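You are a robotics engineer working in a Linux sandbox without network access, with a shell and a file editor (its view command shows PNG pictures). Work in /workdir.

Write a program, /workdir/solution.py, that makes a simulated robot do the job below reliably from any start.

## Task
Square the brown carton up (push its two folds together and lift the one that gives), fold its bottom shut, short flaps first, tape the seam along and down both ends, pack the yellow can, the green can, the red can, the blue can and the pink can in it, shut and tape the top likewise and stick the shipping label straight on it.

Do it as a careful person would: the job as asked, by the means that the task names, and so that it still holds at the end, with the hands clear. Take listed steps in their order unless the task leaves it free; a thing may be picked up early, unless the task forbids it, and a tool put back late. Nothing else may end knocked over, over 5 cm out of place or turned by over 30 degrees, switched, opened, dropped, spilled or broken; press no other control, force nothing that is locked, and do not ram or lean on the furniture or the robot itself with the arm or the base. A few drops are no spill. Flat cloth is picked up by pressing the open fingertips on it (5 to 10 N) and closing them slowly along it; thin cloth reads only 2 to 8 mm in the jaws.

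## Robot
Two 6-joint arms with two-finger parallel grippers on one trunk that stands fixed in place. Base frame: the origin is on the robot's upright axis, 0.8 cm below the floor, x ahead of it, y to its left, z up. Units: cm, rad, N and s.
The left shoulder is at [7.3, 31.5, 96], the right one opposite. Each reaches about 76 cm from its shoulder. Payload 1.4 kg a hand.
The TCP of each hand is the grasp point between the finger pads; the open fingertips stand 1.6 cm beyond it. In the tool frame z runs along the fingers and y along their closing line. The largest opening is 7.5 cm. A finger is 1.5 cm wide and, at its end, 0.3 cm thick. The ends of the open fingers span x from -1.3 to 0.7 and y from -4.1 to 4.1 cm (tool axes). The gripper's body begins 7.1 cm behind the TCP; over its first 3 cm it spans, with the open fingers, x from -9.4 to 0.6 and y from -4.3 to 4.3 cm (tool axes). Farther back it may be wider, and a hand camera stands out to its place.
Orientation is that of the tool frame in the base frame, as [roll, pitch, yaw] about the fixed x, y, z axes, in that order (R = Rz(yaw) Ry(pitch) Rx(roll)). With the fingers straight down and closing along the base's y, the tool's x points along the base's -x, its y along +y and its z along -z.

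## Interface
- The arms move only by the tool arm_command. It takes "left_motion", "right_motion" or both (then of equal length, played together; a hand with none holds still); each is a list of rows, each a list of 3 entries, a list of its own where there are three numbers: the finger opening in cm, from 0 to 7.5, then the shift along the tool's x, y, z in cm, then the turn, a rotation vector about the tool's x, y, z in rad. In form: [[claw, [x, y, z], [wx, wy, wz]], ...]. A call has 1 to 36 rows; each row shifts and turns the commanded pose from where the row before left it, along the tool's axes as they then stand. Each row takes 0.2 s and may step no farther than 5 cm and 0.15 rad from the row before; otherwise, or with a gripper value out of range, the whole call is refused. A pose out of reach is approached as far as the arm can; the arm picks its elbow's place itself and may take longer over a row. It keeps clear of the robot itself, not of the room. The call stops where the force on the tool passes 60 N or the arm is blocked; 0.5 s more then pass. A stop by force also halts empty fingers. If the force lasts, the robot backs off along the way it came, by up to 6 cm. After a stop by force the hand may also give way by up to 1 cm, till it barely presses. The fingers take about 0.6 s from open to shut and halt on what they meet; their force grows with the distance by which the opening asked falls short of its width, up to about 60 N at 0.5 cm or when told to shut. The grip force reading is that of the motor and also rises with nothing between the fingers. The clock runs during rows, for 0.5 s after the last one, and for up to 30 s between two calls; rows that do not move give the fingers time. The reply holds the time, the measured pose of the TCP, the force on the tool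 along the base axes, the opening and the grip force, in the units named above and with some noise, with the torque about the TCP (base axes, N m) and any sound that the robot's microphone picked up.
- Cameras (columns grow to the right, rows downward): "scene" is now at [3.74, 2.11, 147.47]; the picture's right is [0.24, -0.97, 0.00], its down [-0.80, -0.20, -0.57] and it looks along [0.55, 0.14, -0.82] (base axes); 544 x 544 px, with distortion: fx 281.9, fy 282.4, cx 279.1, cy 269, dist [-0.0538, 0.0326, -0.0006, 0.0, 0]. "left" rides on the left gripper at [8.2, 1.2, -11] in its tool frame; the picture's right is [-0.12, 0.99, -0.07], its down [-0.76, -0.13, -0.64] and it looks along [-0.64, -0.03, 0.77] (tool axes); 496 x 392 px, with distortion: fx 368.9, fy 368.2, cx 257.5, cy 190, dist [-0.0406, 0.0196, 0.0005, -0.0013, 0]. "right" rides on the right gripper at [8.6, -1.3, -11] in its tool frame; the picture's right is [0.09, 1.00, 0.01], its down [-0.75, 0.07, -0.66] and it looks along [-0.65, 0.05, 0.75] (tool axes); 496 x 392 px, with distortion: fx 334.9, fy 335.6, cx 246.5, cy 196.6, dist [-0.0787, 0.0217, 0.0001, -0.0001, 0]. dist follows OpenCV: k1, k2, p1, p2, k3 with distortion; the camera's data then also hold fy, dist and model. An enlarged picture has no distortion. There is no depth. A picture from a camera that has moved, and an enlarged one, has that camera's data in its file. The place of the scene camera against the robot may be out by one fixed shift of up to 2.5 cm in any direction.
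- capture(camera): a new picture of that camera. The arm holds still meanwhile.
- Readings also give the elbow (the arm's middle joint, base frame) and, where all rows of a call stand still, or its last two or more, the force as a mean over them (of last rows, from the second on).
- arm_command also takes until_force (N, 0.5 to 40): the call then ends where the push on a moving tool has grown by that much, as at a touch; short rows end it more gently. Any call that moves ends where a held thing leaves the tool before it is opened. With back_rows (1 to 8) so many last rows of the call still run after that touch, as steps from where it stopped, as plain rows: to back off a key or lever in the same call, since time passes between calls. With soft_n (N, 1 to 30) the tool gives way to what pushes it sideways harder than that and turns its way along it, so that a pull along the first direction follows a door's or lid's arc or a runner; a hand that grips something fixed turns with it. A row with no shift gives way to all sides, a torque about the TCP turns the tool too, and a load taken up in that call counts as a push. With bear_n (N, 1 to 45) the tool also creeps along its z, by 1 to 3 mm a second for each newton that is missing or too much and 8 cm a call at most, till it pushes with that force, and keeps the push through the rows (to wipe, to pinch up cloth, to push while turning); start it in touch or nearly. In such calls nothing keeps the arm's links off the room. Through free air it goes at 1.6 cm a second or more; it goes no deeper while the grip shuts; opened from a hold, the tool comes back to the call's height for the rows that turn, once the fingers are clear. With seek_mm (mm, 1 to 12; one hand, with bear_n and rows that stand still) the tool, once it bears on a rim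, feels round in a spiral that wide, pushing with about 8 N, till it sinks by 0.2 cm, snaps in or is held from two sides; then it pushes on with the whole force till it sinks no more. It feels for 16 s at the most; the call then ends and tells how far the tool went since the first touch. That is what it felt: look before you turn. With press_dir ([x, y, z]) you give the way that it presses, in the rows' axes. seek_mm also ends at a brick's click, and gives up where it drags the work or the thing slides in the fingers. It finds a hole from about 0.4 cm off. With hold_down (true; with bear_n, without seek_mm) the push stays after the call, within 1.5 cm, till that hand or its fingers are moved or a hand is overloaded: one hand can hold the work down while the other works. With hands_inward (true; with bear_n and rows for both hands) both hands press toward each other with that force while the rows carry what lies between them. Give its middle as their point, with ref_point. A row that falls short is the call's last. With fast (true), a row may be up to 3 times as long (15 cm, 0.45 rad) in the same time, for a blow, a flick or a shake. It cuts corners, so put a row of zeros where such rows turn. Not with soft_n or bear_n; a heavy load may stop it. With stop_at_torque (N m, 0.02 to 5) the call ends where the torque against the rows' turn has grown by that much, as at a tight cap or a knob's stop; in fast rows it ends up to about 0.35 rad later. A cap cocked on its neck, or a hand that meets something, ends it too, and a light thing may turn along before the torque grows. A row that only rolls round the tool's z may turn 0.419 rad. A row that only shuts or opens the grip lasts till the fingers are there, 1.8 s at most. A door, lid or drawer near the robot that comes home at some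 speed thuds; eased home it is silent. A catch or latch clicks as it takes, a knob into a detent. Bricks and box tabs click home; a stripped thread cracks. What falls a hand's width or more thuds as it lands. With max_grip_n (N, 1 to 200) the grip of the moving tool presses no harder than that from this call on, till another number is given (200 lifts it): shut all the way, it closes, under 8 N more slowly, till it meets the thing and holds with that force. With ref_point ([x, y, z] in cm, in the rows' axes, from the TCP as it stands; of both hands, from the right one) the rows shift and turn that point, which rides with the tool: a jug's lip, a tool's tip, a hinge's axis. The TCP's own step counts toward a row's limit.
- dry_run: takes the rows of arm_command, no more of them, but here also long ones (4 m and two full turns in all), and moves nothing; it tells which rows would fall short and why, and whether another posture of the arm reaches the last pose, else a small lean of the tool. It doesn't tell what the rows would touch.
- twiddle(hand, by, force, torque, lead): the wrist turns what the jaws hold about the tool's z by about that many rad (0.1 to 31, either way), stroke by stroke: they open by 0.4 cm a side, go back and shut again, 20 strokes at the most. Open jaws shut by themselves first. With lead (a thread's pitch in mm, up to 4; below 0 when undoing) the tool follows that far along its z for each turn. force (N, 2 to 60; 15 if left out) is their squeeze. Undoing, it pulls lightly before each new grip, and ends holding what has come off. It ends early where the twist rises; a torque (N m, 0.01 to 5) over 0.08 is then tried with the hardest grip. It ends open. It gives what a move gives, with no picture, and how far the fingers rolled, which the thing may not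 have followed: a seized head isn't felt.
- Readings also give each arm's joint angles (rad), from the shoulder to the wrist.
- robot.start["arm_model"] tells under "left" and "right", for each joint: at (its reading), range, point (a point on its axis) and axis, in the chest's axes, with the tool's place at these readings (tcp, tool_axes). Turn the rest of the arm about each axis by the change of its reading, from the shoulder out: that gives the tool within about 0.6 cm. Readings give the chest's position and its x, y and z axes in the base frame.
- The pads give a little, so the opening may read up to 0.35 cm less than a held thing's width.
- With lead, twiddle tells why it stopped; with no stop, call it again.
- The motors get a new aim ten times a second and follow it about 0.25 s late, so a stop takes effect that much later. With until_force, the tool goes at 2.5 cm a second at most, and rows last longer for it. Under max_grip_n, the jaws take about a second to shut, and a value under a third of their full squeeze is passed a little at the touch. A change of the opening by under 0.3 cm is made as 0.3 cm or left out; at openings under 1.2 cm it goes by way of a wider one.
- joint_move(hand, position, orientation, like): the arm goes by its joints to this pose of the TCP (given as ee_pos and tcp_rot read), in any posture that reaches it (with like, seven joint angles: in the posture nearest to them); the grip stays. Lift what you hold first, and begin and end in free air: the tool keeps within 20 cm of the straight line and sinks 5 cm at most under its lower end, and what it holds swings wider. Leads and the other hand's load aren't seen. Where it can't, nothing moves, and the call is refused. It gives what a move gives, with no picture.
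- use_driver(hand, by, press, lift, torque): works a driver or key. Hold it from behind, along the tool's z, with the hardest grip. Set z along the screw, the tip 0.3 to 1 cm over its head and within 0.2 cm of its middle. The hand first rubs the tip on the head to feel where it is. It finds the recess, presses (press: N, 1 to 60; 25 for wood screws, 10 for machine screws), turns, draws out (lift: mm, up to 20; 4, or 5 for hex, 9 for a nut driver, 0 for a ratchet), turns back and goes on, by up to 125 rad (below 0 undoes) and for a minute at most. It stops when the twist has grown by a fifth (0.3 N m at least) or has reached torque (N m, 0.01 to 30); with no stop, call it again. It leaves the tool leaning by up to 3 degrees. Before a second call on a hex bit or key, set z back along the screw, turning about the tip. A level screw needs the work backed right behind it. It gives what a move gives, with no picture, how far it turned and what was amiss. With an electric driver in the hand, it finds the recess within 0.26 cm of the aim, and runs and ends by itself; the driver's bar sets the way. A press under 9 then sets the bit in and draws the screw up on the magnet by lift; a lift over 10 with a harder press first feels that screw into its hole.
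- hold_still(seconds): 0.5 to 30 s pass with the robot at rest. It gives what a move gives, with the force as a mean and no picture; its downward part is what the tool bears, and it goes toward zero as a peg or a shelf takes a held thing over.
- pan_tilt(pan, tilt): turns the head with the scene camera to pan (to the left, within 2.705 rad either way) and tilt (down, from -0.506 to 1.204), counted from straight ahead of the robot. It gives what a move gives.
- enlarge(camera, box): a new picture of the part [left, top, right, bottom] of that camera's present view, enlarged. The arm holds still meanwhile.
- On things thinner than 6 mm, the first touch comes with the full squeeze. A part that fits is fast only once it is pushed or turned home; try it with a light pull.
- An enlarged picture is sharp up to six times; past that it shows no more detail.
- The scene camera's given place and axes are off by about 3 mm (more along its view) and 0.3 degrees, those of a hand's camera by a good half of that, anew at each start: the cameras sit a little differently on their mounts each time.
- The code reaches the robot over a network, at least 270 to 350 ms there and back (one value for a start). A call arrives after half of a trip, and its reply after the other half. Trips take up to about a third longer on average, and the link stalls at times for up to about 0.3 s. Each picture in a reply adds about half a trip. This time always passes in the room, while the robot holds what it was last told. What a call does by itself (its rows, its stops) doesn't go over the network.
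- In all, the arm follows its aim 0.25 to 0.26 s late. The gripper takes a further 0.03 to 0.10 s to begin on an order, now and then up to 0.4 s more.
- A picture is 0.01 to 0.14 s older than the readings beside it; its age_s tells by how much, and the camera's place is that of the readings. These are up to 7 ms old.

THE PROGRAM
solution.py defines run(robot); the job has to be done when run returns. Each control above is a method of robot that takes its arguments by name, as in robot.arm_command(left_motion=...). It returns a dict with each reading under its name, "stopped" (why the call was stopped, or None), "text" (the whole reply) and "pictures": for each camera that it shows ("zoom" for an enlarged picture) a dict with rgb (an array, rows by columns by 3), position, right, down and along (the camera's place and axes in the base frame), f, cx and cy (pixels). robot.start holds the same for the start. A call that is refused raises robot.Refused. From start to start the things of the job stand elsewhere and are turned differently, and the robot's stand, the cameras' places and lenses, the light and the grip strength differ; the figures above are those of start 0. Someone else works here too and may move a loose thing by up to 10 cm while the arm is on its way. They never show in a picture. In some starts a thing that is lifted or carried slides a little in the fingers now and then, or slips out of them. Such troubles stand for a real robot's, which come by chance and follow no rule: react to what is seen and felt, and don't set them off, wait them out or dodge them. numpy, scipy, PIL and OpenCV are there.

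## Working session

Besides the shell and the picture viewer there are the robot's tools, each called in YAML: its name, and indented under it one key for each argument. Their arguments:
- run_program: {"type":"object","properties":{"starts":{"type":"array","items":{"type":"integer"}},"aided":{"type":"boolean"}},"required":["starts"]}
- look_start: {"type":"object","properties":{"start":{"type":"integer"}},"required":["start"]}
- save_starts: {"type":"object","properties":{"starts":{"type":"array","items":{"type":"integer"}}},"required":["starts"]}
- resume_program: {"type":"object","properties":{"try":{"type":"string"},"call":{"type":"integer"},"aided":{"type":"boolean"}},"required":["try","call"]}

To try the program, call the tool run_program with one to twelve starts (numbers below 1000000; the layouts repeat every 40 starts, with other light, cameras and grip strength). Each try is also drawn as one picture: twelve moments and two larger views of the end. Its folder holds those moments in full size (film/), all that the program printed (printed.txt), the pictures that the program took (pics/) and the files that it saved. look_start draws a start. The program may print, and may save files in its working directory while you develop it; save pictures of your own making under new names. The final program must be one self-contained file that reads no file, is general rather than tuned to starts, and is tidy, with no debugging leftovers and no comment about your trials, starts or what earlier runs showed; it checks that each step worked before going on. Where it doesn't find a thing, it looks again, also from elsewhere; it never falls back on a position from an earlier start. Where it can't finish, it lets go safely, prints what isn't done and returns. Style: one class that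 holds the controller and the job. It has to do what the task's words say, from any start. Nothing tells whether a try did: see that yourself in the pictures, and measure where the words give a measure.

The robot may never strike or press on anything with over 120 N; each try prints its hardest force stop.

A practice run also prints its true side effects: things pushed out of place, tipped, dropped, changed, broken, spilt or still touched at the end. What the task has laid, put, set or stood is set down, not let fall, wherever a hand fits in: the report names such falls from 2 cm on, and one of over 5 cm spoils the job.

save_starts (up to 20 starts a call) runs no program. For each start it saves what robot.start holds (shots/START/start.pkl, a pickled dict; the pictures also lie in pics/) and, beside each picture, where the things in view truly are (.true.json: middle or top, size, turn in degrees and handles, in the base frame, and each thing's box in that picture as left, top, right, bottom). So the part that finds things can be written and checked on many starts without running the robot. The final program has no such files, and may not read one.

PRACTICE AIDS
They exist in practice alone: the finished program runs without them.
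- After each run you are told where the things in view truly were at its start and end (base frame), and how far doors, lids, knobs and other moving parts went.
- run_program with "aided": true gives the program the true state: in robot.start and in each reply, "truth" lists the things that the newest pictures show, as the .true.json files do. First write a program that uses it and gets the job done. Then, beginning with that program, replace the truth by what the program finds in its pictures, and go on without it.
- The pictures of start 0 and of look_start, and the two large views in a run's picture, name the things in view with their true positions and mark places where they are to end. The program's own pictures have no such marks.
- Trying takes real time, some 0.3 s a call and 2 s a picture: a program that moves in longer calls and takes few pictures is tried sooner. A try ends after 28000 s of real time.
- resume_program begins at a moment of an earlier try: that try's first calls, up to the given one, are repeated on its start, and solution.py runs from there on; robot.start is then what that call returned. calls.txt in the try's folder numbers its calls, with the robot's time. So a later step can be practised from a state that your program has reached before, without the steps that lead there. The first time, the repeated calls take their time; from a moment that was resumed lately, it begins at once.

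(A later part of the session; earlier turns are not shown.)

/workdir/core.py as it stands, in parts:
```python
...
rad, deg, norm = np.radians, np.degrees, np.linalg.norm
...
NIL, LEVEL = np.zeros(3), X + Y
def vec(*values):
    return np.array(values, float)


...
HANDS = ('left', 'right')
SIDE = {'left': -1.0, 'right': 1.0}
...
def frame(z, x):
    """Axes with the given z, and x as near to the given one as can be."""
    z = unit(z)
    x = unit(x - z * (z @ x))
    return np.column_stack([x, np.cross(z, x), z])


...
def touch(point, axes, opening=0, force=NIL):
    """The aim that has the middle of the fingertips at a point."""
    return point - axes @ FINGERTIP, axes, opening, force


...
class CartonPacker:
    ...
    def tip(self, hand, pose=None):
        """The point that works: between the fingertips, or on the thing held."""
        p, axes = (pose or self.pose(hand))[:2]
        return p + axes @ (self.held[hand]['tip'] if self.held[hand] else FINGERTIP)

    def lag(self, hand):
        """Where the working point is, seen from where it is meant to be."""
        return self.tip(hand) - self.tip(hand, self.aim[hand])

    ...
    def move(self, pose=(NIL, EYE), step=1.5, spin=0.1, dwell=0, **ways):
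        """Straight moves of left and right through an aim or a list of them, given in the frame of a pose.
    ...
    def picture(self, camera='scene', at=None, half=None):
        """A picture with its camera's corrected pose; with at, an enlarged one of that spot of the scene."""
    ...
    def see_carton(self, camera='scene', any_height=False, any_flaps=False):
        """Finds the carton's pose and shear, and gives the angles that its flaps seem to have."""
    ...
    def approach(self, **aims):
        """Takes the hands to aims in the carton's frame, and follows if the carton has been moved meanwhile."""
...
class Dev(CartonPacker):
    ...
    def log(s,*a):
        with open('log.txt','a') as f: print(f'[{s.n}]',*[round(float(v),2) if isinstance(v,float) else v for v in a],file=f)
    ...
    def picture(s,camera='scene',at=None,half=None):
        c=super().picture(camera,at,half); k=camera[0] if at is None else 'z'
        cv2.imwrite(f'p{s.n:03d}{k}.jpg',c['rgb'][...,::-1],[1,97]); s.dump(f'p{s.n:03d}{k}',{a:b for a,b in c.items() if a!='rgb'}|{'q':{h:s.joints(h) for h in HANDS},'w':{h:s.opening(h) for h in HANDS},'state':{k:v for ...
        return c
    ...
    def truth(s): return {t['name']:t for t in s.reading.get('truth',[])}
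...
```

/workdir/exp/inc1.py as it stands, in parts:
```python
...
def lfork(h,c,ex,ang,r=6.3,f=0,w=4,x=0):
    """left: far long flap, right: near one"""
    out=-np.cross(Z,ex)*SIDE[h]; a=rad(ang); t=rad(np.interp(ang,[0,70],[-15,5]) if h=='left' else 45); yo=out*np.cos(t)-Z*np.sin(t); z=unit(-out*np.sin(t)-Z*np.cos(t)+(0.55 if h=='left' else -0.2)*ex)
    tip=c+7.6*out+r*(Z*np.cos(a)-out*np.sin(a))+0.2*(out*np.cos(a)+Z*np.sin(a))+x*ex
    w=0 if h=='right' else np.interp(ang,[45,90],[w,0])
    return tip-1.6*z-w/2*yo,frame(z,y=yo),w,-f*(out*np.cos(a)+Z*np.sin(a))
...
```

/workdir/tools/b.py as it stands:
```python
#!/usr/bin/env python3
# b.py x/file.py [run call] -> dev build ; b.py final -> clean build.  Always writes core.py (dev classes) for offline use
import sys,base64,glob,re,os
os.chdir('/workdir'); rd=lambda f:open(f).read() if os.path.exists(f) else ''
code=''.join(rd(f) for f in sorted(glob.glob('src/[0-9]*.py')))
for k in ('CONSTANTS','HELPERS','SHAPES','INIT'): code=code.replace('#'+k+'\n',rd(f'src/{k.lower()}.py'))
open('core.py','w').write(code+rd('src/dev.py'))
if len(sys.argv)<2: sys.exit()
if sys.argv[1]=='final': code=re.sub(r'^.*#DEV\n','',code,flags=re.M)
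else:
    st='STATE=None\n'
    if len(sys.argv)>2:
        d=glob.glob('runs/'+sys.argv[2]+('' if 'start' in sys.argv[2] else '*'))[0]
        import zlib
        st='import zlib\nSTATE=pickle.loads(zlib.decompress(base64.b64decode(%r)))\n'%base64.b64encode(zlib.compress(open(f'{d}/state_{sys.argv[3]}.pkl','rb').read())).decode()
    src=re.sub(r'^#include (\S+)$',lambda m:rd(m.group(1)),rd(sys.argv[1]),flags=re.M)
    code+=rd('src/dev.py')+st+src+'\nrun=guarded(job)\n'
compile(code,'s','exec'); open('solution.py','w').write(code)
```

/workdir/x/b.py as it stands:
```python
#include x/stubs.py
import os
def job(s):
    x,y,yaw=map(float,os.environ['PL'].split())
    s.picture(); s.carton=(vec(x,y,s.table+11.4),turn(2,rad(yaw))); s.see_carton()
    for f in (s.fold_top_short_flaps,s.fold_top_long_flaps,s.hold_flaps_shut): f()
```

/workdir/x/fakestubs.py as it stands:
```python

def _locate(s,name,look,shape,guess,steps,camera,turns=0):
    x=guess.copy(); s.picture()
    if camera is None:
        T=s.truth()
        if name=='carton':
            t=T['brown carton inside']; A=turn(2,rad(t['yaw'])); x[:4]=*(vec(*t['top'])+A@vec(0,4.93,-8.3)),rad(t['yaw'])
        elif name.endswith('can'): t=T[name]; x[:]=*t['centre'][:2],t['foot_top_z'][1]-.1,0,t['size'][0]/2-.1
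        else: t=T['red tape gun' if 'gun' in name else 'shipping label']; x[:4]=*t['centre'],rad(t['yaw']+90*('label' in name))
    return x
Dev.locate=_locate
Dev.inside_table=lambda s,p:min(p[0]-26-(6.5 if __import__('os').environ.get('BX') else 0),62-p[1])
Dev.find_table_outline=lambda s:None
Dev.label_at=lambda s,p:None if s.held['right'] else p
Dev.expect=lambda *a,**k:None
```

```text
truly, at the end (base frame, cm): brown carton middle [36.3, 9.2, 78.9], turned 170.0 degrees; yellow can middle [44.4, 10.9, 78.2], turned 88.0 degrees; green can middle [36.3, 12.8, 77.8], turned -110.0 degrees; red can middle [29.0, 13.5, 78.2], turned 32.0 degrees; blue can middle [41.1, 15.0, 78.1], turned -112.0 degrees; pink can middle [35.5, 13.0, 84.7], turned -113.0 degrees; shipping label middle [59.0, -32.7, 80.7], turned -112.0 degrees; red tape gun middle [36.6, -39.4, 76.1], turned -71.0 degrees; brown carton right top flap middle [26.8, 18.6, 87.9], turned to 0.1 degrees (shut 90.0, open 0.0); brown carton back top flap middle [37.7, 20.7, 84.6], turned to 88.7 degrees (shut 90.0, open 0.0); brown carton back wall middle [38.3, 24.4, 78.9], turned to 92.6 degrees (shut 90.0, open 0.0); brown carton right wall middle [26.8, 18.7, 78.9], turned to 87.4 degrees (shut 90.0, open 0.0); label feeder middle [61.4, -33.7, 76.9], turned -112.0 degrees
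truly, parts that move: brown carton left bottom flap turns from 90 (shut) to 0 (open) degrees: 0 at the start, -0.2 to 163.2 on the way, 89.9 at the end; brown carton left wall turns from 90 (shut) to 0 (open) degrees: 2 at the start, 2 to 135 on the way, 87.4 at the end; brown carton right bottom flap turns from 90 (shut) to 0 (open) degrees: -0 at the start, -6.8 to 161.9 on the way, 89.7 at the end; brown carton front bottom flap turns from 90 (shut) to 0 (open) degrees: 0 at the start, -12.5 to 90.5 on the way, 90 at the end; brown carton back bottom flap turns from 90 (shut) to 0 (open) degrees: 0 at the start, -13.3 to 90.4 on the way, 90 at the end; brown carton left top flap turns from 90 (shut) to 0 (open) degrees: 0 at the start, -1.1 to 3.8 on the way, -0.1 at the end; brown carton back wall turns from 90 (shut) to 0 (open) degrees: 178 at the start, 45 to 178 on the way, 92.6 at the end; brown carton front top flap turns from 90 (shut) to 0 (open) degrees: 0 at the start, -22 to 6.1 on the way, -11.4 at the end
Trying again: the fold does not give.
Trying again: the fingers missed a flap.
Trying again: a move failed: stopped in row 3 (left hand): the force on the tool passed its limit at 100 N (the readings are from after the stop); the commanded pose is now the measured one.
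Trying again: there is no free spot for the pink can.
Trying again: there is no free spot for the pink can.
Stopped: there is no free spot for the pink can. Not done: packing the cans, folding the top shut, taping the top, putting the tape gun back, sticking the label on.

start 85: the program ran to its end; ended at 517 s after 274 calls; force stops 0; side effects: none; picture: runs/089_start85/film.png
truly, at the start (base frame, cm): brown carton middle [37.8, 4.3, 73.3], turned -36.0 degrees; yellow can middle [59.3, 34.1, 77.7], turned -52.0 degrees; brown carton inside top [34.9, 0.3, 81.0], turned -36.0 degrees; green can middle [55.3, 25.5, 77.7], turned 121.0 degrees; red can middle [58.0, 10.5, 77.7], turned 145.0 degrees; blue can middle [32.6, 46.6, 77.7], turned -113.0 degrees; pink can middle [41.3, 21.9, 77.7], turned -26.0 degrees; shipping label middle [50.1, -35.6, 80.6], turned -124.0 degrees; red tape gun middle [31.1, -38.6, 76.0], turned -80.0 degrees; label feeder middle [52.2, -37.0, 76.9], turned -124.0 degrees; brown carton left top flap middle [40.7, 13.4, 73.9], turned to 0.0 degrees (shut 90.0, open 0.0); brown carton front top flap middle [43.4, 11.9, 73.3], turned to 0.0 degrees (shut 90.0, open 0.0); brown carton left wall middle [35.4, 6.1, 73.9], turned to 2.0 degrees (shut 90.0, open 0.0); brown carton back bottom flap middle [44.4, -12.1, 74.2], turned to 0.0 degrees (shut 90.0, open 0.0); brown carton left bottom flap middle [30.1, -1.1, 73.9], turned to 0.0 degrees (shut 90.0, open 0.0); brown carton right bottom flap middle [47.0, -13.6, 73.5], turned to -0.0 degrees (shut 90.0, open 0.0)
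truly, at the end (base frame, cm): brown carton middle [41.5, 2.1, 73.3], turned -105.0 degrees; yellow can middle [59.3, 34.1, 77.7], turned -52.0 degrees; brown carton inside top [36.7, 3.4, 81.0], turned -105.0 degrees; green can middle [47.6, 34.2, 77.7], turned 31.0 degrees; red can middle [47.5, 44.2, 77.7], turned 105.0 degrees; blue can middle [32.6, 46.6, 77.7], turned -113.0 degrees; pink can middle [35.6, 34.2, 77.7], turned -47.0 degrees; shipping label middle [50.1, -35.6, 80.6], turned -124.0 degrees; red tape gun middle [31.1, -38.6, 76.0], turned -80.0 degrees; label feeder middle [52.2, -37.0, 76.9], turned -124.0 degrees
truly, parts that move: brown carton left top flap turns from 90 (shut) to 0 (open) degrees: 0 at the start, 0 to 0.3 on the way, 0.3 at the end; brown carton front top flap turns from 90 (shut) to 0 (open) degrees: 0 at the start, 0 to 0.4 on the way, 0.1 at the end; brown carton left wall turns from 90 (shut) to 0 (open) degrees: 2 at the start, 2 to 2 on the way, 2 at the end; brown carton back bottom flap turns from 90 (shut) to 0 (open) degrees: 0 at the start, 0 to 0.4 on the way, 0.4 at the end; brown carton left bottom flap turns from 90 (shut) to 0 (open) degrees: 0 at the start, 0 to 0.3 on the way, 0.3 at the end; brown carton right bottom flap turns from 90 (shut) to 0 (open) degrees: -0 at the start, -0 to -0 on the way, -0 at the end; brown carton front bottom flap turns from 90 (shut) to 0 (open) degrees: 0 at the start, 0 to 0.1 on the way, 0 at the end; brown carton back top flap turns from 90 (shut) to 0 (open) degrees: 0 at the start, 0 to 0.4 on the way, 0.4 at the end
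Trying again: the fold does not give.
Trying again: the fold does not give.
Trying again: the fold does not give.
Trying again: the fold does not give.
Stopped: the fold does not give. Not done: squaring the carton up, folding its bottom shut, taping the bottom, turning the carton over, packing the cans, folding the top shut, taping the top, putting the tape gun back, sticking the label on.

start 86: the program ran to its end; ended at 495 s after 267 calls; force stops 0; side effects: none; picture: runs/089_start86/film.png
truly, at the start (base frame, cm): brown carton middle [41.2, 3.6, 74.5], turned -91.0 degrees; yellow can middle [44.5, 34.1, 79.1], turned -139.0 degrees; brown carton inside top [36.2, 3.7, 82.2], turned -91.0 degrees; green can middle [62.3, 2.8, 79.1], turned 131.0 degrees; red can middle [65.9, 26.8, 79.1], turned -118.0 degrees; blue can middle [65.2, 15.8, 79.1], turned -171.0 degrees; pink can middle [29.1, 25.1, 79.1], turned -180.0 degrees; shipping label middle [57.9, -34.4, 81.9], turned -82.0 degrees; red tape gun middle [34.1, -36.6, 77.2], turned -83.0 degrees; brown carton left bottom flap middle [32.3, 6.8, 75.2], turned to 0.0 degrees (shut 90.0, open 0.0); brown carton left wall middle [41.3, 6.6, 75.2], turned to 2.0 degrees (shut 90.0, open 0.0); brown carton front bottom flap middle [31.8, 3.8, 74.5], turned to 0.0 degrees (shut 90.0, open 0.0); brown carton left top flap middle [50.3, 6.4, 75.2], turned to 0.0 degrees (shut 90.0, open 0.0); brown carton front top flap middle [50.6, 3.4, 74.5], turned to 0.0 degrees (shut 90.0, open 0.0); brown carton right bottom flap middle [31.8, -14.2, 74.8], turned to -0.0 degrees (shut 90.0, open 0.0); brown carton right wall middle [40.8, -14.4, 74.8], turned to 2.0 degrees (shut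 90.0, open 0.0)
truly, at the end (base frame, cm): brown carton middle [41.8, 4.9, 74.5], turned -94.0 degrees; yellow can middle [38.2, 42.0, 79.1], turned 163.0 degrees; brown carton inside top [36.8, 5.3, 82.2], turned -94.0 degrees; green can middle [62.3, 2.8, 79.1], turned 131.0 degrees; red can middle [65.9, 26.8, 79.1], turned -118.0 degrees; blue can middle [65.2, 15.8, 79.1], turned -171.0 degrees; pink can middle [24.2, 36.4, 79.1], turned 170.0 degrees; shipping label middle [57.9, -34.4, 81.9], turned -82.0 degrees; red tape gun middle [34.1, -36.6, 77.2], turned -83.0 degrees; label feeder middle [60.5, -34.0, 78.1], turned -82.0 degrees
truly, parts that move: brown carton left bottom flap turns from 90 (shut) to 0 (open) degrees: 0 at the start, 0 to 0.4 on the way, 0.4 at the end; brown carton left wall turns from 90 (shut) to 0 (open) degrees: 2 at the start, 2 to 2 on the way, 2 at the end; brown carton front bottom flap turns from 90 (shut) to 0 (open) degrees: 0 at the start, 0 to 0.1 on the way, 0 at the end; brown carton left top flap turns from 90 (shut) to 0 (open) degrees: 0 at the start, 0 to 0.4 on the way, 0.4 at the end; brown carton front top flap turns from 90 (shut) to 0 (open) degrees: 0 at the start, 0 to 0.2 on the way, 0 at the end; brown carton right bottom flap turns from 90 (shut) to 0 (open) degrees: -0 at the start, -0 to -0 on the way, -0 at the end; brown carton right wall turns from 90 (shut) to 0 (open) degrees: 2 at the start, 2 to 2 on the way, 2 at the end; brown carton back bottom flap turns from 90 (shut) to 0 (open) degrees: 0 at the start, 0 to 0.5 on the way, 0.2 at the end
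Trying again: the fold does not give.
Trying again: the fold does not give.
Trying again: the fold does not give.
Trying again: the fold does not give.
Stopped: the fold does not give. Not done: squaring the carton up, folding its bottom shut, taping the bottom, turning the carton over, packing the cans, folding the top shut, taping the top, putting the tape gun back, sticking the label on.

start 88: the program ran to its end; ended at 1279 s after 609 calls; force stops 1, the hardest at 60 N; side effects: none; picture: runs/089_start88/film.png
truly, at the start (base frame, cm): brown carton middle [39.5, 9.0, 75.0], turned -89.0 degrees; yellow can middle [56.9, 37.2, 79.2], turned 178.0 degrees; brown carton inside top [34.6, 9.0, 82.6], turned -89.0 degrees; green can middle [24.0, 31.6, 79.2], turned 72.0 degrees; red can middle [33.2, 29.1, 79.2], turned 147.0 degrees; blue can middle [55.2, 23.3, 79.2], turned 28.0 degrees; pink can middle [34.8, 39.0, 79.2], turned 38.0 degrees; brown carton back bottom flap middle [30.4, -6.1, 75.9], turned to 0.0 degrees (shut 90.0, open 0.0); brown carton front bottom flap middle [30.1, 8.9, 75.0], turned to 0.0 degrees (shut 90.0, open 0.0); brown carton back wall middle [39.8, -6.0, 75.9], turned to 178.0 degrees (shut 90.0, open 0.0); brown carton left bottom flap middle [30.5, 11.9, 75.6], turned to 0.0 degrees (shut 90.0, open 0.0); brown carton left wall middle [39.5, 12.0, 75.6], turned to 2.0 degrees (shut 90.0, open 0.0); brown carton back top flap middle [49.2, -5.8, 75.9], turned to 0.0 degrees (shut 90.0, open 0.0); brown carton front top flap middle [48.9, 9.2, 75.0], turned to 0.0 degrees (shut 90.0, open 0.0); brown carton left top flap middle [48.5, 12.2, 75.6], turned to 0.0 degrees (shut 90.0, open 0.0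); red tape gun middle [34.5, -33.8, 77.7], turned -88.0 degrees
truly, at the end (base frame, cm): brown carton middle [38.7, -3.0, 80.5], turned 180.0 degrees; yellow can middle [43.7, 2.0, 79.9], turned 87.0 degrees; brown carton inside top [38.7, 4.7, 75.6], turned 180.0 degrees; green can middle [38.0, 1.3, 79.5], turned 91.0 degrees; red can middle [31.1, 1.4, 79.9], turned -142.0 degrees; blue can middle [40.9, 8.7, 79.8], turned 148.0 degrees; pink can middle [34.0, 8.4, 79.9], turned -73.0 degrees; shipping label middle [52.3, -36.3, 82.3], turned -89.0 degrees; red tape gun middle [34.1, -33.8, 77.7], turned -89.0 degrees; label feeder middle [54.9, -36.2, 78.5], turned -89.0 degrees
truly, parts that move: brown carton back bottom flap turns from 90 (shut) to 0 (open) degrees: 0 at the start, -15.7 to 90.4 on the way, 90 at the end; brown carton front bottom flap turns from 90 (shut) to 0 (open) degrees: 0 at the start, -13.5 to 90.4 on the way, 90 at the end; brown carton back wall turns from 90 (shut) to 0 (open) degrees: 178 at the start, 45 to 178 on the way, 90.9 at the end; brown carton left bottom flap turns from 90 (shut) to 0 (open) degrees: 0 at the start, -0.9 to 162.6 on the way, 89.7 at the end; brown carton left wall turns from 90 (shut) to 0 (open) degrees: 2 at the start, 2 to 135 on the way, 89.1 at the end; brown carton back top flap turns from 90 (shut) to 0 (open) degrees: 0 at the start, -14 to 90.3 on the way, 51.1 at the end; brown carton front top flap turns from 90 (shut) to 0 (open) degrees: 0 at the start, -13.6 to 90.3 on the way, 51.9 at the end; brown carton left top flap turns from 90 (shut) to 0 (open) degrees: 0 at the start, 0 to 97.9 on the way, 87.7 at the end
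Trying again: the fold does not give.
Trying again: the fold does not give.
Trying again: the fold does not give.
Trying again: the fold does not give.
Trying again: a move failed: stopped in row 9 (left hand): the arm was blocked (hand on something outside); the commanded pose is now the measured one.
Trying again: a move failed: out of reach.
Stopped: the carton does not stay in its place. Not done: folding the top shut, taping the top, putting the tape gun back, sticking the label on.

start 89: the program ran to its end; ended at 504 s after 267 calls; force stops 0; side effects: none; picture: runs/089_start89/film.png
truly, at the start (base frame, cm): brown carton middle [40.6, 2.2, 73.5], turned -66.0 degrees; yellow can middle [50.9, 34.1, 77.8], turned -13.0 degrees; brown carton inside top [36.1, 0.2, 81.2], turned -66.0 degrees; green can middle [60.2, 37.1, 77.8], turned 149.0 degrees; red can middle [46.6, 18.8, 77.8], turned 171.0 degrees; blue can middle [63.8, 11.6, 77.8], turned -129.0 degrees; pink can middle [43.0, 37.8, 77.8], turned 167.0 degrees; shipping label middle [54.3, -33.4, 80.8], turned -92.0 degrees; red tape gun middle [38.8, -35.9, 76.2], turned -70.0 degrees; brown carton right bottom flap middle [39.6, -17.9, 73.8], turned to -0.0 degrees (shut 90.0, open 0.0); brown carton left wall middle [39.4, 5.0, 74.2], turned to 2.0 degrees (shut 90.0, open 0.0); label feeder middle [56.9, -33.5, 77.1], turned -92.0 degrees; brown carton back bottom flap middle [38.0, -15.3, 74.4], turned to 0.0 degrees (shut 90.0, open 0.0); brown carton left top flap middle [47.7, 8.6, 74.2], turned to 0.0 degrees (shut 90.0, open 0.0); brown carton left bottom flap middle [31.2, 1.4, 74.2], turned to 0.0 degrees (shut 90.0, open 0.0); brown carton front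 top flap middle [49.2, 6.0, 73.5], turned to 0.0 degrees (shut 90.0, open 0.0)
truly, at the end (base frame, cm): brown carton middle [41.9, 12.0, 73.5], turned -87.0 degrees; yellow can middle [52.4, 47.7, 77.8], turned -13.0 degrees; brown carton inside top [37.0, 11.7, 81.2], turned -87.0 degrees; green can middle [60.2, 37.1, 77.8], turned 149.0 degrees; red can middle [34.4, 41.7, 77.8], turned -168.0 degrees; blue can middle [63.8, 11.6, 77.8], turned -129.0 degrees; pink can middle [42.6, 45.8, 77.8], turned 147.0 degrees; shipping label middle [54.3, -33.4, 80.8], turned -92.0 degrees; red tape gun middle [38.8, -35.9, 76.2], turned -70.0 degrees; label feeder middle [56.9, -33.5, 77.1], turned -92.0 degrees
truly, parts that move: brown carton right bottom flap turns from 90 (shut) to 0 (open) degrees: -0 at the start, -0 to -0 on the way, -0 at the end; brown carton left wall turns from 90 (shut) to 0 (open) degrees: 2 at the start, 2 to 2 on the way, 2 at the end; brown carton back bottom flap turns from 90 (shut) to 0 (open) degrees: 0 at the start, -0.3 to 0.3 on the way, 0 at the end; brown carton left top flap turns from 90 (shut) to 0 (open) degrees: 0 at the start, 0 to 0.4 on the way, 0.3 at the end; brown carton left bottom flap turns from 90 (shut) to 0 (open) degrees: 0 at the start, 0 to 0.4 on the way, 0.3 at the end; brown carton front top flap turns from 90 (shut) to 0 (open) degrees: 0 at the start, 0 to 0 on the way, 0 at the end; brown carton back wall turns from 90 (shut) to 0 (open) degrees: 178 at the start, 178 to 178 on the way, 178 at the end; brown carton back top flap turns from 90 (shut) to 0 (open) degrees: 0 at the start, 0 to 0.3 on the way, 0.3 at the end
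Trying again: the fold does not give.
Trying again: the fold does not give.
Trying again: the fold does not give.
Trying again: the fold does not give.
Stopped: the fold does not give. Not done: squaring the carton up, folding its bottom shut, taping the bottom, turning the carton over, packing the cans, folding the top shut, taping the top, putting the tape gun back, sticking the label on.

start 95: the program ran to its end; ended at 1017 s after 535 calls; force stops 0; side effects: none; picture: runs/089_start95/film.png
truly, at the start (base frame, cm): brown carton middle [40.0, -1.0, 74.8], turned -80.0 degrees; yellow can middle [64.1, 26.9, 78.9], turned 140.0 degrees; brown carton inside top [35.1, -1.9, 82.5], turned -80.0 degrees; green can middle [34.7, 19.1, 78.9], turned 94.0 degrees; red can middle [68.6, 0.0, 78.9], turned -40.0 degrees; blue can middle [55.4, 17.2, 78.9], turned -127.0 degrees; pink can middle [64.1, 14.2, 78.9], turned 118.0 degrees; shipping label middle [67.0, -41.3, 82.2], turned -83.0 degrees; brown carton front bottom flap middle [30.7, -2.7, 74.8], turned to 0.0 degrees (shut 90.0, open 0.0); brown carton left bottom flap middle [30.6, 0.4, 75.5], turned to 0.0 degrees (shut 90.0, open 0.0); brown carton back bottom flap middle [33.4, -17.4, 75.7], turned to 0.0 degrees (shut 90.0, open 0.0); brown carton left wall middle [39.4, 2.0, 75.5], turned to 2.0 degrees (shut 90.0, open 0.0); brown carton back wall middle [42.7, -15.7, 75.7], turned to 178.0 degrees (shut 90.0, open 0.0); brown carton left top flap middle [48.3, 3.6, 75.5], turned to 0.0 degrees (shut 90.0, open 0.0); brown carton front top flap middle [49.2, 0.7, 74.8], turned to 0.0 degrees (shut 90.0, open 0.0); brown carton back top flap middle [51.9, -14.0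, 75.7], turned to 0.0 degrees (shut 90.0, open 0.0)
truly, at the end (base frame, cm): brown carton middle [35.7, 1.8, 80.4], turned 168.0 degrees; yellow can middle [42.4, 4.6, 79.6], turned 125.0 degrees; brown carton inside top [37.3, 9.3, 75.4], turned 168.0 degrees; green can middle [35.8, 5.8, 79.2], turned -25.0 degrees; red can middle [49.4, 24.6, 78.9], turned -9.0 degrees; blue can middle [45.0, 34.7, 78.9], turned -156.0 degrees; pink can middle [64.1, 14.2, 78.9], turned 118.0 degrees; shipping label middle [67.0, -41.3, 82.2], turned -83.0 degrees; red tape gun middle [52.4, -42.2, 77.5], turned -76.0 degrees; brown carton back top flap middle [37.9, 15.3, 89.4], turned to 26.9 degrees (shut 90.0, open 0.0); brown carton right top flap middle [26.5, 11.6, 89.4], turned to 0.3 degrees (shut 90.0, open 0.0); brown carton back wall middle [38.2, 17.0, 80.4], turned to 92.6 degrees (shut 90.0, open 0.0)
truly, parts that move: brown carton front bottom flap turns from 90 (shut) to 0 (open) degrees: 0 at the start, -13.7 to 90.5 on the way, 90.3 at the end; brown carton left bottom flap turns from 90 (shut) to 0 (open) degrees: 0 at the start, -0.4 to 162.5 on the way, 90 at the end; brown carton back bottom flap turns from 90 (shut) to 0 (open) degrees: 0 at the start, -11.9 to 90.5 on the way, 90.3 at the end; brown carton left wall turns from 90 (shut) to 0 (open) degrees: 2 at the start, 2 to 135 on the way, 87.4 at the end; brown carton back wall turns from 90 (shut) to 0 (open) degrees: 178 at the start, 45 to 178 on the way, 92.6 at the end; brown carton left top flap turns from 90 (shut) to 0 (open) degrees: 0 at the start, -0.8 to 0.3 on the way, -0.7 at the end; brown carton front top flap turns from 90 (shut) to 0 (open) degrees: 0 at the start, -2.5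 to 6.2 on the way, -1.5 at the end; brown carton back top flap turns from 90 (shut) to 0 (open) degrees: 0 at the start, -1.2 to 69.7 on the way, 26.9 at the end
Trying again: the fold does not give.
Trying again: the fold does not give.
Trying again: the fingers missed a flap.
Trying again: the red can could not be gripped.
Trying again: the red can could not be gripped.
Trying again: the red can could not be gripped.
Stopped: the red can could not be gripped. Not done: packing the cans, folding the top shut, taping the top, putting the tape gun back, sticking the label on.

start 97: the program ran to its end; ended at 1071 s after 543 calls; force stops 0; side effects: none; picture: runs/089_start97/film.png
truly, at the start (base frame, cm): brown carton middle [41.4, 14.9, 73.7], turned -66.0 degrees; yellow can middle [30.0, 31.1, 78.3], turned 98.0 degrees; brown carton inside top [36.8, 13.0, 81.4], turned -66.0 degrees; green can middle [62.9, 29.4, 78.3], turned 171.0 degrees; red can middle [47.0, 51.2, 78.3], turned 102.0 degrees; blue can middle [37.6, 34.3, 78.3], turned -157.0 degrees; pink can middle [64.2, 17.7, 78.3], turned -7.0 degrees; shipping label middle [65.8, -20.0, 81.1], turned -125.0 degrees; brown carton back bottom flap middle [38.8, -2.5, 74.6], turned to 0.0 degrees (shut 90.0, open 0.0); brown carton front bottom flap middle [32.8, 11.2, 73.7], turned to 0.0 degrees (shut 90.0, open 0.0); brown carton left bottom flap middle [31.9, 14.1, 74.4], turned to 0.0 degrees (shut 90.0, open 0.0); brown carton back wall middle [47.4, 1.2, 74.6], turned to 178.0 degrees (shut 90.0, open 0.0); brown carton left wall middle [40.2, 17.7, 74.4], turned to 2.0 degrees (shut 90.0, open 0.0); brown carton left top flap middle [48.4, 21.3, 74.4], turned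 to 0.0 degrees (shut 90.0, open 0.0); brown carton front top flap middle [50.0, 18.7, 73.7], turned to 0.0 degrees (shut 90.0, open 0.0); brown carton back top flap middle [56.0, 5.0, 74.6], turned to 0.0 degrees (shut 90.0, open 0.0)
truly, at the end (base frame, cm): brown carton middle [39.5, -2.9, 79.3], turned 176.0 degrees; yellow can middle [45.0, 1.4, 79.0], turned 10.0 degrees; brown carton inside top [40.0, 4.8, 74.3], turned 176.0 degrees; green can middle [38.9, 1.8, 78.6], turned -156.0 degrees; red can middle [31.9, 2.1, 79.0], turned -42.0 degrees; blue can middle [43.2, 8.5, 79.0], turned 50.0 degrees; pink can middle [35.3, 9.2, 79.0], turned -90.0 degrees; shipping label middle [65.8, -20.0, 81.1], turned -125.0 degrees; red tape gun middle [42.2, -34.9, 76.5], turned -85.0 degrees
truly, parts that move: brown carton back bottom flap turns from 90 (shut) to 0 (open) degrees: 0 at the start, -13.6 to 90.5 on the way, 90 at the end; brown carton front bottom flap turns from 90 (shut) to 0 (open) degrees: 0 at the start, -12 to 90.5 on the way, 90 at the end; brown carton left bottom flap turns from 90 (shut) to 0 (open) degrees: 0 at the start, -0.2 to 163 on the way, 89.7 at the end; brown carton back wall turns from 90 (shut) to 0 (open) degrees: 178 at the start, 45 to 178 on the way, 92.6 at the end; brown carton left wall turns from 90 (shut) to 0 (open) degrees: 2 at the start, 2 to 135 on the way, 87.4 at the end; brown carton left top flap turns from 90 (shut) to 0 (open) degrees: 0 at the start, -0.8 to 94.9 on the way, 88.8 at the end; brown carton front top flap turns from 90 (shut) to 0 (open) degrees: 0 at the start, -13.6 to 90.4 on the way, 52.8 at the end; brown carton back top flap turns from 90 (shut) to 0 (open) degrees: 0 at the start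, -12.8 to 90.3 on the way, 48.1 at the end
Trying again: the fold does not give.
Trying again: a move failed: out of reach.
Trying again: a move failed: out of reach.
Stopped: a move failed: out of reach. Not done: folding the top shut, taping the top, putting the tape gun back, sticking the label on.

start 112: the program ran to its end; ended at 469 s after 260 calls; force stops 0; side effects: none; picture: runs/089_start112/film.png
truly, at the start (base frame, cm): brown carton middle [47.3, 3.2, 74.1], turned -87.0 degrees; yellow can middle [58.7, 30.3, 78.5], turned 176.0 degrees; brown carton inside top [42.3, 3.0, 81.7], turned -87.0 degrees; green can middle [46.2, 35.5, 78.5], turned 113.0 degrees; red can middle [23.7, 23.0, 78.5], turned -61.0 degrees; blue can middle [37.2, 25.8, 78.5], turned 25.0 degrees; pink can middle [29.3, 32.5, 78.5], turned -78.0 degrees; shipping label middle [55.8, -42.4, 81.4], turned -62.0 degrees; brown carton back bottom flap middle [38.6, -12.2, 75.0], turned to 0.0 degrees (shut 90.0, open 0.0); brown carton front bottom flap middle [37.9, 2.8, 74.1], turned to 0.0 degrees (shut 90.0, open 0.0); brown carton left bottom flap middle [38.1, 5.8, 74.7], turned to 0.0 degrees (shut 90.0, open 0.0); brown carton back wall middle [48.0, -11.8, 75.0], turned to 178.0 degrees (shut 90.0, open 0.0); brown carton left wall middle [47.1, 6.2, 74.7], turned to 2.0 degrees (shut 90.0, open 0.0); red tape gun middle [27.1, -35.8, 76.8], turned -102.0 degrees; brown carton back top flap middle [57.3, -11.3, 75.0], turned to 0.0 degrees (shut 90.0, open 0.0); brown carton front top flap middle [56.6, 3.6, 74.1], turned to 0.0 degrees (shut 90.0, open 0.0)
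truly, at the end (base frame, cm): brown carton middle [46.0, 3.9, 74.1], turned -95.0 degrees; yellow can middle [48.9, 45.2, 78.5], turned 116.0 degrees; brown carton inside top [41.1, 4.3, 81.7], turned -95.0 degrees; green can middle [46.2, 35.5, 78.5], turned 113.0 degrees; red can middle [23.7, 23.0, 78.5], turned -61.0 degrees; blue can middle [36.8, 41.9, 78.5], turned 24.0 degrees; pink can middle [29.3, 32.5, 78.5], turned -78.0 degrees; shipping label middle [55.8, -42.4, 81.4], turned -62.0 degrees; red tape gun middle [27.1, -35.8, 76.8], turned -102.0 degrees; label feeder middle [58.1, -41.2, 77.6], turned -62.0 degrees
truly, parts that move: brown carton back bottom flap turns from 90 (shut) to 0 (open) degrees: 0 at the start, 0 to 0.5 on the way, 0.4 at the end; brown carton front bottom flap turns from 90 (shut) to 0 (open) degrees: 0 at the start, 0 to 0.2 on the way, 0.1 at the end; brown carton left bottom flap turns from 90 (shut) to 0 (open) degrees: 0 at the start, 0 to 0.4 on the way, 0.3 at the end; brown carton back wall turns from 90 (shut) to 0 (open) degrees: 178 at the start, 178 to 178 on the way, 178 at the end; brown carton left wall turns from 90 (shut) to 0 (open) degrees: 2 at the start, 2 to 2 on the way, 2 at the end; brown carton back top flap turns from 90 (shut) to 0 (open) degrees: 0 at the start, 0 to 0.5 on the way, 0.4 at the end; brown carton front top flap turns from 90 (shut) to 0 (open) degrees: 0 at the start, 0 to 0.2 on the way, 0.2 at the end; brown carton left top flap turns from 90 (shut) to 0 (open) degrees: 0 at the start, 0 to 0.3 on the way, 0.2 at the end
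Trying again: the fold does not give.
Trying again: the fold does not give.
Trying again: the fold does not give.
Trying again: the fold does not give.
Stopped: the fold does not give. Not done: squaring the carton up, folding its bottom shut, taping the bottom, turning the carton over, packing the cans, folding the top shut, taping the top, putting the tape gun back, sticking the label on.

start 114: the program ran to its end; ended at 517 s after 270 calls; force stops 0; side effects: none; picture: runs/089_start114/film.png
truly, at the start (base frame, cm): brown carton middle [49.6, 2.7, 74.3], turned -101.0 degrees; yellow can middle [38.7, 26.2, 78.8], turned 59.0 degrees; brown carton inside top [44.8, 3.6, 82.0], turned -101.0 degrees; green can middle [32.5, 11.0, 78.8], turned 117.0 degrees; red can middle [53.4, 22.3, 78.8], turned 38.0 degrees; blue can middle [67.9, 29.1, 78.8], turned 6.0 degrees; pink can middle [54.2, 36.7, 78.8], turned -136.0 degrees; brown carton back bottom flap middle [37.6, -10.3, 75.2], turned to 0.0 degrees (shut 90.0, open 0.0); brown carton front bottom flap middle [40.4, 4.5, 74.3], turned to 0.0 degrees (shut 90.0, open 0.0); brown carton back wall middle [46.8, -12.0, 75.2], turned to 178.0 degrees (shut 90.0, open 0.0); brown carton left bottom flap middle [41.4, 7.4, 74.9], turned to 0.0 degrees (shut 90.0, open 0.0); brown carton left wall middle [50.2, 5.7, 74.9], turned to 2.0 degrees (shut 90.0, open 0.0); brown carton back top flap middle [56.1, -13.8, 75.2], turned to 0.0 degrees (shut 90.0, open 0.0); red tape gun middle [31.6, -36.8, 77.0], turned -67.0 degrees; brown carton front top flap middle [58.9, 1.0, 74.3], turned to 0.0 degrees (shut 90.0, open 0.0); brown carton left top flap middle [59.0, 4.0, 74.9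], turned to 0.0 degrees (shut 90.0, open 0.0)
truly, at the end (base frame, cm): brown carton middle [41.1, 1.7, 74.3], turned -89.0 degrees; yellow can middle [35.6, 32.5, 78.8], turned 29.0 degrees; brown carton inside top [36.1, 1.6, 82.0], turned -89.0 degrees; green can middle [37.3, 50.3, 78.8], turned 148.0 degrees; red can middle [43.4, 40.5, 78.8], turned -22.0 degrees; blue can middle [67.9, 29.1, 78.8], turned 6.0 degrees; pink can middle [54.2, 36.7, 78.8], turned -136.0 degrees; shipping label middle [58.0, -44.8, 81.6], turned -76.0 degrees; red tape gun middle [31.6, -36.8, 77.0], turned -67.0 degrees; label feeder middle [60.5, -44.2, 77.9], turned -76.0 degrees
truly, parts that move: brown carton back bottom flap turns from 90 (shut) to 0 (open) degrees: 0 at the start, 0 to 0.5 on the way, 0.4 at the end; brown carton front bottom flap turns from 90 (shut) to 0 (open) degrees: 0 at the start, 0 to 0.1 on the way, -0 at the end; brown carton back wall turns from 90 (shut) to 0 (open) degrees: 178 at the start, 178 to 178 on the way, 178 at the end; brown carton left bottom flap turns from 90 (shut) to 0 (open) degrees: 0 at the start, 0 to 0.4 on the way, 0.4 at the end; brown carton left wall turns from 90 (shut) to 0 (open) degrees: 2 at the start, 2 to 2 on the way, 2 at the end; brown carton back top flap turns from 90 (shut) to 0 (open) degrees: 0 at the start, 0 to 0.5 on the way, 0.4 at the end; brown carton front top flap turns from 90 (shut) to 0 (open) degrees: 0 at the start, -0.1 to 0 on the way, -0 at the end; brown carton left top flap turns from 90 (shut) to 0 (open) degrees: 0 at the start, 0 to 0.4 on the way, 0.4 at the end
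Trying again: the fold does not give.
Trying again: the fold does not give.
Trying again: the fold does not give.
Trying again: the fold does not give.
Stopped: the fold does not give. Not done: squaring the carton up, folding its bottom shut, taping the bottom, turning the carton over, packing the cans, folding the top shut, taping the top, putting the tape gun back, sticking the label on.
```

```bash
cd /workdir; for s in 85 97; do grep -e level -e seated -e '\] lifted' runs/089_start$s/log.txt | head -9 | grep -v TRUE | sed -E 's/  +/ /g; s/\[ /[/g; s/\.([] ])/\1/g' | cut -c1-150; echo; done; for s in 85 89; do grep -e level -e seated -e '\] lifted' runs/087_start$s/log.txt | head -3 | sed -E 's/  +/ /g; s/\[ /[/g; s/\.([] ])/\1/g' | cut -c1-150; done; diff <(sed -n '/def open_carton/,/self.show(.lifted/p' runs/085_start55/solution.py) <(sed -n '/def open_carton/,/self.show(.lifted/p' src/50_square.py) | grep '^<' | cut -c1-170; grep -A4 "def at_fold" runs/085_start55/solution.py | cut -c1-160
```

```text
[142] level 72.98 73.06 73.12
[144] seated | l [44.9 14.6 73.2] lag [0.1 0.2 -0.2] F [-0 -1 -0] w 0.0 | r [36.7 -19.8 74 ] lag [-0.1 -0.3 0.1] F [1 2 -2] w 1.51
[145] lifted | l [44.7 14.2 73.3] lag [-0.1 -0.3 0 ] F [-4 -15 -2] w 0.0 | r [36.6 -19 77.8] lag [-0.5 -0.4 -0.4] F [4 18 -2] w 1.59
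[171] level 73.09 73.04 73.15
[173] seated | l [45 13.9 73.2] lag [0 0.2 -0.2] F [-0 -0 0] w 0.0 | r [36 -20.2 73.9] lag [-0.1 -0.1 0 ] F [-0 1 -1] w 1.51
[174] lifted | l [44.9 13.3 73.3] lag [-0.1 -0.3 0 ] F [-4 -15 -2] w 0.0 | r [35.9 -19.6 77.5] lag [-0.3 -0.3 -0.6] F [4 17 -1] w 1.62
[200] level 73.1 73.04 73.11
[202] seated | l [45 14.1 73.2] lag [0.1 0.3 -0.2] F [-0 -0 1] w 0.0 | r [35.7 -20 74 ] lag [-0.2 -0.1 -0.2] F [-0 1 -1] w 1.51
[203] lifted | l [44.9 13.6 73.2] lag [-0 -0.2 0 ] F [-5 -15 -2] w 0.0 | r [35.7 -19.3 78 ] lag [-0.5 -0.2 -0.5] F [4 16 -0] w 1.62

[131] level 73.16 73.57 73.45
[133] seated | l [44.8 20.8 73.7] lag [-0 0.3 -0.1] F [-0 -1 -1] w 0.0 | r [45.1 -14.6 74.3] lag [-0 -0.3 -0.1] F [-0 1 -1] w 1.5
[134] lifted | l [44.6 20.1 73.8] lag [-0.3 -0.4 0.1] F [-0 -15 -2] w 0.0 | r [44.8 -13.4 78.8] lag [-0.2 0.1 -0.1] F [-1 17 -3] w 1.61
[160] level 73.51 73.58 73.47
[162] seated | l [44.5 20.7 73.7] lag [-0.1 0.3 -0 ] F [-0 -1 -1] w 0.0 | r [44.1 -14.8 74.5] lag [-0.2 -0.3 -0.2] F [0 1 -1] w 1.5
[163] lifted | l [44.5 20.2 73.8] lag [-0.1 -0.2 0.1] F [-1 -16 -3] w 0.0 | r [43.9 -13.6 79.3] lag [-0.3 0.1 0.2] F [0 17 -3] w 1.57
[293] lifted | l [42.7 7 102.4] lag [-0.4 -0.4 -0.2] F [-1 -8 1] w 0.0 | r [38.6 -7.7 101.5] lag [-0.2 -0.2 -1.1] F [5 12 1] w 5.0

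[141] level 73.25 -0.04 0.4
[143] seated | l [41.3 14.6 73.4] lag [-0.1 0.3 -0.2] F [-0 -1 -0] w 0.0 | r [38 -20.7 74.6] lag [-0.1 -0.4 -0.3] F [-0 2 -1] w 1.51
[145] lifted | l [41.2 14.3 73.5] lag [-0.2 -0.1 -0 ] F [-2 -16 -3] w 0.0 | r [38.1 -19.5 79.3] lag [-0 0 0] F [1 16 -2] w 1.59
[138] level 72.81 0.34 0.93
[140] seated | l [40.9 22.9 73.5] lag [-0.2 0.2 -0.1] F [-0 -1 -1] w 0.0 | r [45.4 -12.1 74.9] lag [-0 -0.3 -0.1] F [-0 1 -1] w 1.52
[142] lifted | l [40.8 22.5 73.5] lag [-0.3 -0.3 -0 ] F [2 -16 -3] w 0.0 | r [45.2 -10.8 79.3] lag [-0.2 0.2 -0.1] F [-2 16 -3] w 1.58
<             return self.at_fold('left', -10.6, level['left'], vec(force, 0, -3))
<             fold = 10.2 * X + turn(1, -rad(angle)) @ X * 15
<             return self.at_fold('right', fold[0], level['right'] + fold[2], -force * unit(fold + 10.6 * X))
<         outside = {'left': -12, 'right': 27}
<         self.move(self.carton, **{hand: self.at_fold(hand, outside[hand], -0.2, -2 * Z) for hand in HANDS})
<         level = {hand: self.tip(hand)[2] - self.table for hand in HANDS}
<         self.log('level', level)  #DEV
<         if max(level.values()) > 1.2:
<             raise RuntimeError('a hand does not get down to its fold')
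<         self.move(self.carton, 0.5, left=[self.at_fold('left', x, level['left'] + 0.1) for x in (-12, -10.6)],
<                   right=[self.at_fold('right', x, level['right'] + 0.5) for x in (27, 25.7)])
<         for squeeze in (30, 37, 44):
<             self.move(self.carton, left=brace(squeeze), right=lift(2, squeeze), dwell=1)
<             self.move(self.carton, 0.4, left=[brace(squeeze), brace(0.6 * squeeze)],
<                       right=[lift(8, squeeze), lift(18, 0.6 * squeeze)])
<             self.show('lifted')  #DEV
    def at_fold(hand, x, z, force=NIL):
        """Shut fingers that point down and in at a fold of the flat carton."""
        return touch(vec(x, 0, z), frame(-SIDE[hand] * X - Z, -Y), 0, force)

    def squaring_zone(self, pose):
```

```bash
cd /workdir && for d in runs/084_* runs/085_*; do echo "${d#runs/} $(awk '/\] level/{f=1} /opened|stood|squaring|FAILED/{if(f)exit} f' $d/log.txt | grep -e level -e '\] lifted' | sed -E "s/np.float64\(([-0-9]*\.[0-9])[0-9e-]*\)/\1/g; s/  +/ /g; s/\[ /[/g; s/\.([] ])/\1/g; s/^\[[0-9]+\] //; s/lifted \| l.*\| r \[[^]]*\] lag//; s/ w .*//; s/lifted TRUE *([a-z]+=[0-9]+)?.*/\1/; s/['{}]//g; s/level left://; s/, right://" | tr '\n' ';')"; done | cut -c1-170;  for d in runs/086_* runs/087_*; do echo "${d#runs/} $(awk '/stand_carton_up/{exit} 1' $d/log.txt | grep -e '\] lifted' -e STOP -e '104 TRUE'| sed -E "s/  +/ /g; s/\[ /[/g; s/\.([] ])/\1/g; s/^\[[0-9]+\] //; s/lifted \| l.*\| r \[[^]]*\] lag//; s/ F .*//; s/STOP.*/STOP/; s/104.*/OK/" | tr '\n' ';')"; done | cut -c1-200 | grep ';'
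```

```text
084_start41  0.0 -0.0; [-0 -0.1 0.2] F [-1 19 -4];
084_start43  0.1 0.0; [-0.5 -0.1 -0.2] F [4 19 -3];
084_start44  0.1 4.3; [-2.4 7.1 2.9] F [1 -3 -3]; [-2.8 8.3 3.2] F [2 -3 -5]; [-3.2 9.6 4.2] F [2 -3 -7];
084_start45  0.1 4.4; [-1.6 5.9 2.8] F [1 -3 -3]; [-2.1 7.3 3.2] F [1 -3 -4]; [-2.4 8.4 4.2] F [2 -4 -7];
084_start46  0.0 0.3; [-0.2 -0 -0.1] F [0 19 -4];
084_start48  0.0 0.0; [-0.2 -0.1 -0.1] F [-1 19 -4];
084_start49  0.1 3.5; [-2.3 6.2 2.7] F [2 -2 -4]; [-2.5 7.6 3.2] F [2 -3 -4]; [-2.9 8.7 4 ] F [2 -3 -7];
084_start50  0.1 4.1; [-2.8 6.9 2.7] F [1 -2 -4]; [-2.9 8.6 3.3] F [1 -2 -5]; [-2.9 9.8 4 ] F [1 -2 -7];
084_start53  5.1 0.0; [0.1 5.1 3.5] F [2 -1 -4]; [-0.2 6 4.2] F [3 0 -6]; [-0.5 7.1 5 ] F [3 -0 -9];
084_start60  0.2 0.1; [0.1 -0 0.2] F [2 19 -4];
085_start41  -0.0 -0.1; [-0.3 -0.5 -0.4] F [2 20 -4]; [-0.3 4.9 3.1] F [2 4 -4];
085_start43  0.2 0.0; [-0.3 -0.2 -0.2] F [5 19 -3];
085_start44  0.0 0.1; [-0.2 -0.5 -0.3] F [-1 20 -4]; [-0 0.2 0.6] F [-1 22 -4];
085_start46  0.0 0.1; [0.1 -0.3 -0.2] F [0 19 -4]; [1.1 2.1 3.2] F [-0 19 -10];
085_start49  0.2 0.4; [-0.1 0.4 0.1] F [-2 17 -3];
085_start51  0.1 0.2; [-0.1 -0.1 -0.1] F [-1 18 -3];
085_start52 
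085_start53  0.0 0.1; [-0.1 0.1 0.2] F [5 18 -4];
085_start54  0.0 -0.2; [0 -0.1 0.4] F [1 19 -4];
085_start55  0.1 0.0; [-0.3 -0.1 -0.1] F [-2 18 -3];
086_start85  [-0.2 -0 -0.2];OK;
086_start88  [-1.7 5.3 2.7]; [-1.7 5.7 2.7];
087_start80  [-0.6 4.3 2.5]; [0.6 -0.1 0.1];OK;
087_start81  [-0.4 5 3 ];
087_start83  [-0.2 -0.1 -0.2];OK;
087_start84 STOP; [-1.9 5.9 4.1]; [-1.7 5.9 4.1]; [-1.9 5.7 4 ]; [-1.7 5.7 4.1];
087_start85  [-0 0 0];OK;
087_start86  [-0.5 4.3 2.1]; [-1.9 5.8 2.6]; [-0.2 0.2 0.2];OK;
087_start88  [-1.1 5 2.5]; [-0.2 0 -0.1];OK;
087_start89  [-0.2 0.2 -0.1];OK;
087_start90 STOP;
087_start95 STOP;
```

```bash
cd /workdir && for s in 81 86 88; do grep -e level -e seated -e '\] lifted' runs/087_start$s/log.txt | grep -v TRUE | head -3 | sed -E 's/  +/ /g; s/\[ /[/g; s/\.([] ])/\1/g; s/ w [0-9.]+//g' | cut -c1-150; done
cat > x/t1.py <<'E'
def job(s):
    def fold(hand,x,z,force=NIL,w=0,tilt=45):
        axes=frame(-SIDE[hand]*X*np.tan(rad(tilt))-Z,-Y); return touch(vec(x,0,z)+axes[:,1]*w/2*SIDE[hand],axes,w,force)
    def look(tag,cam=False):
        s.picture('scene',s.carton[0]+7*s.carton[1][:,0],24); T=s.truth(); g=lambda k,f:T.get('brown carton'+k,{}).get(f)
        s.log('LOOK',tag,'ang',g(' left wall','now') or g(' right wall','now'),'back z',round(g(' back wall','centre')[2]-73.1,1),'tips z',*[round(s.tip(h)[2]-z0[h],2) for h in HANDS],'lag x',*[round(s.lag(h)@s.carton[1][:,0],1) for h in HANDS])
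        if cam: s.picture('right'); s.picture('left')
    out={'left':-12,'right':27.5}
    s.approach(**{h:lambda h=h:fold(h,out[h],8) for h in HANDS})
    for up in (0.3,0.5,1.1,0.9,0.7):
        s.move(s.carton,**{h:fold(h,out[h],-0.4,-2*Z) for h in HANDS}); z0={h:s.tip(h)[2] for h in HANDS}; L,R=z0['left']-s.table,z0['right']-s.table+up
        s.move(s.carton,0.5,right=fold('right',27.5,R)); R-=s.lag('right')[2]
        s.move(s.carton,0.5,left=fold('left',-10.5,L+.1),right=fold('right',25.4,R))
        s.move(s.carton,0.5,left=fold('left',-10.5,L,vec(8,0,-3)),right=fold('right',25.4,R,-8*X)); look(f'up {up} 8N',True)
        s.move(s.carton,0.5,left=fold('left',-10.5,L,vec(28,0,-6)),right=fold('right',25.4,R,-28*X),dwell=1); look('28N')
        s.move(s.carton,0.2,left=fold('left',-10.5,L,vec(28,0,-6)),right=fold('right',25.4,R+1,vec(-28,0,-1))); look('lift',True)
        s.move(s.carton,0.5,left=[fold('left',-10.5,L+.1),fold('left',-12.5,1)],right=[fold('right',25.4,R),fold('right',28,1)]); look('free')
        s.see_carton()
E
n=$(grep -m1 "CHECKPOINT room" runs/089_start85/log.txt | sed -E 's/\[([0-9]+)\].*/\1/'); echo $n; python3 tools/b.py x/t1.py 089_start85 $n
```

```text
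[149] level 74.11 0.44 0.89
[151] seated | l [41 26.6 74.7] lag [-0.1 -0.1 -0.2] F [0 1 1] | r [40.3 -8.2 76.6] lag [0.4 -0 0.4] F [0 1 -1]
[153] lifted | l [39.2 20.4 77.1] lag [-1.9 -6.2 2.3] F [0 4 -2] | r [39.5 -2.4 83.6] lag [-0.4 5 3 ] F [1 -1 -3]
[132] level 74.06 0.33 1.04
[134] seated | l [44.9 14.7 74.7] lag [-0 0.3 -0.2] F [-0 -1 -1] | r [38.9 -20.1 76 ] lag [-0.1 -0.2 0 ] F [0 1 -1]
[136] lifted | l [42.4 8.9 77 ] lag [-2.5 -5.6 2.2] F [1 1 -1] | r [38.6 -14.7 82.5] lag [-0.5 4.3 2.1] F [1 -2 -0]
[160] level 74.29 0.48 1.07
[162] seated | l [40.8 19.4 75 ] lag [-0.1 0.3 -0.2] F [-0 -2 -1] | r [39 -16.1 76.5] lag [-0 -0.3 0 ] F [-0 2 -2]
[164] lifted | l [38.9 13.8 77.8] lag [-2 -5.3 2.6] F [1 3 -2] | r [38 -9.9 83.3] lag [-1.1 5 2.5] F [1 -3 -3]
138
```

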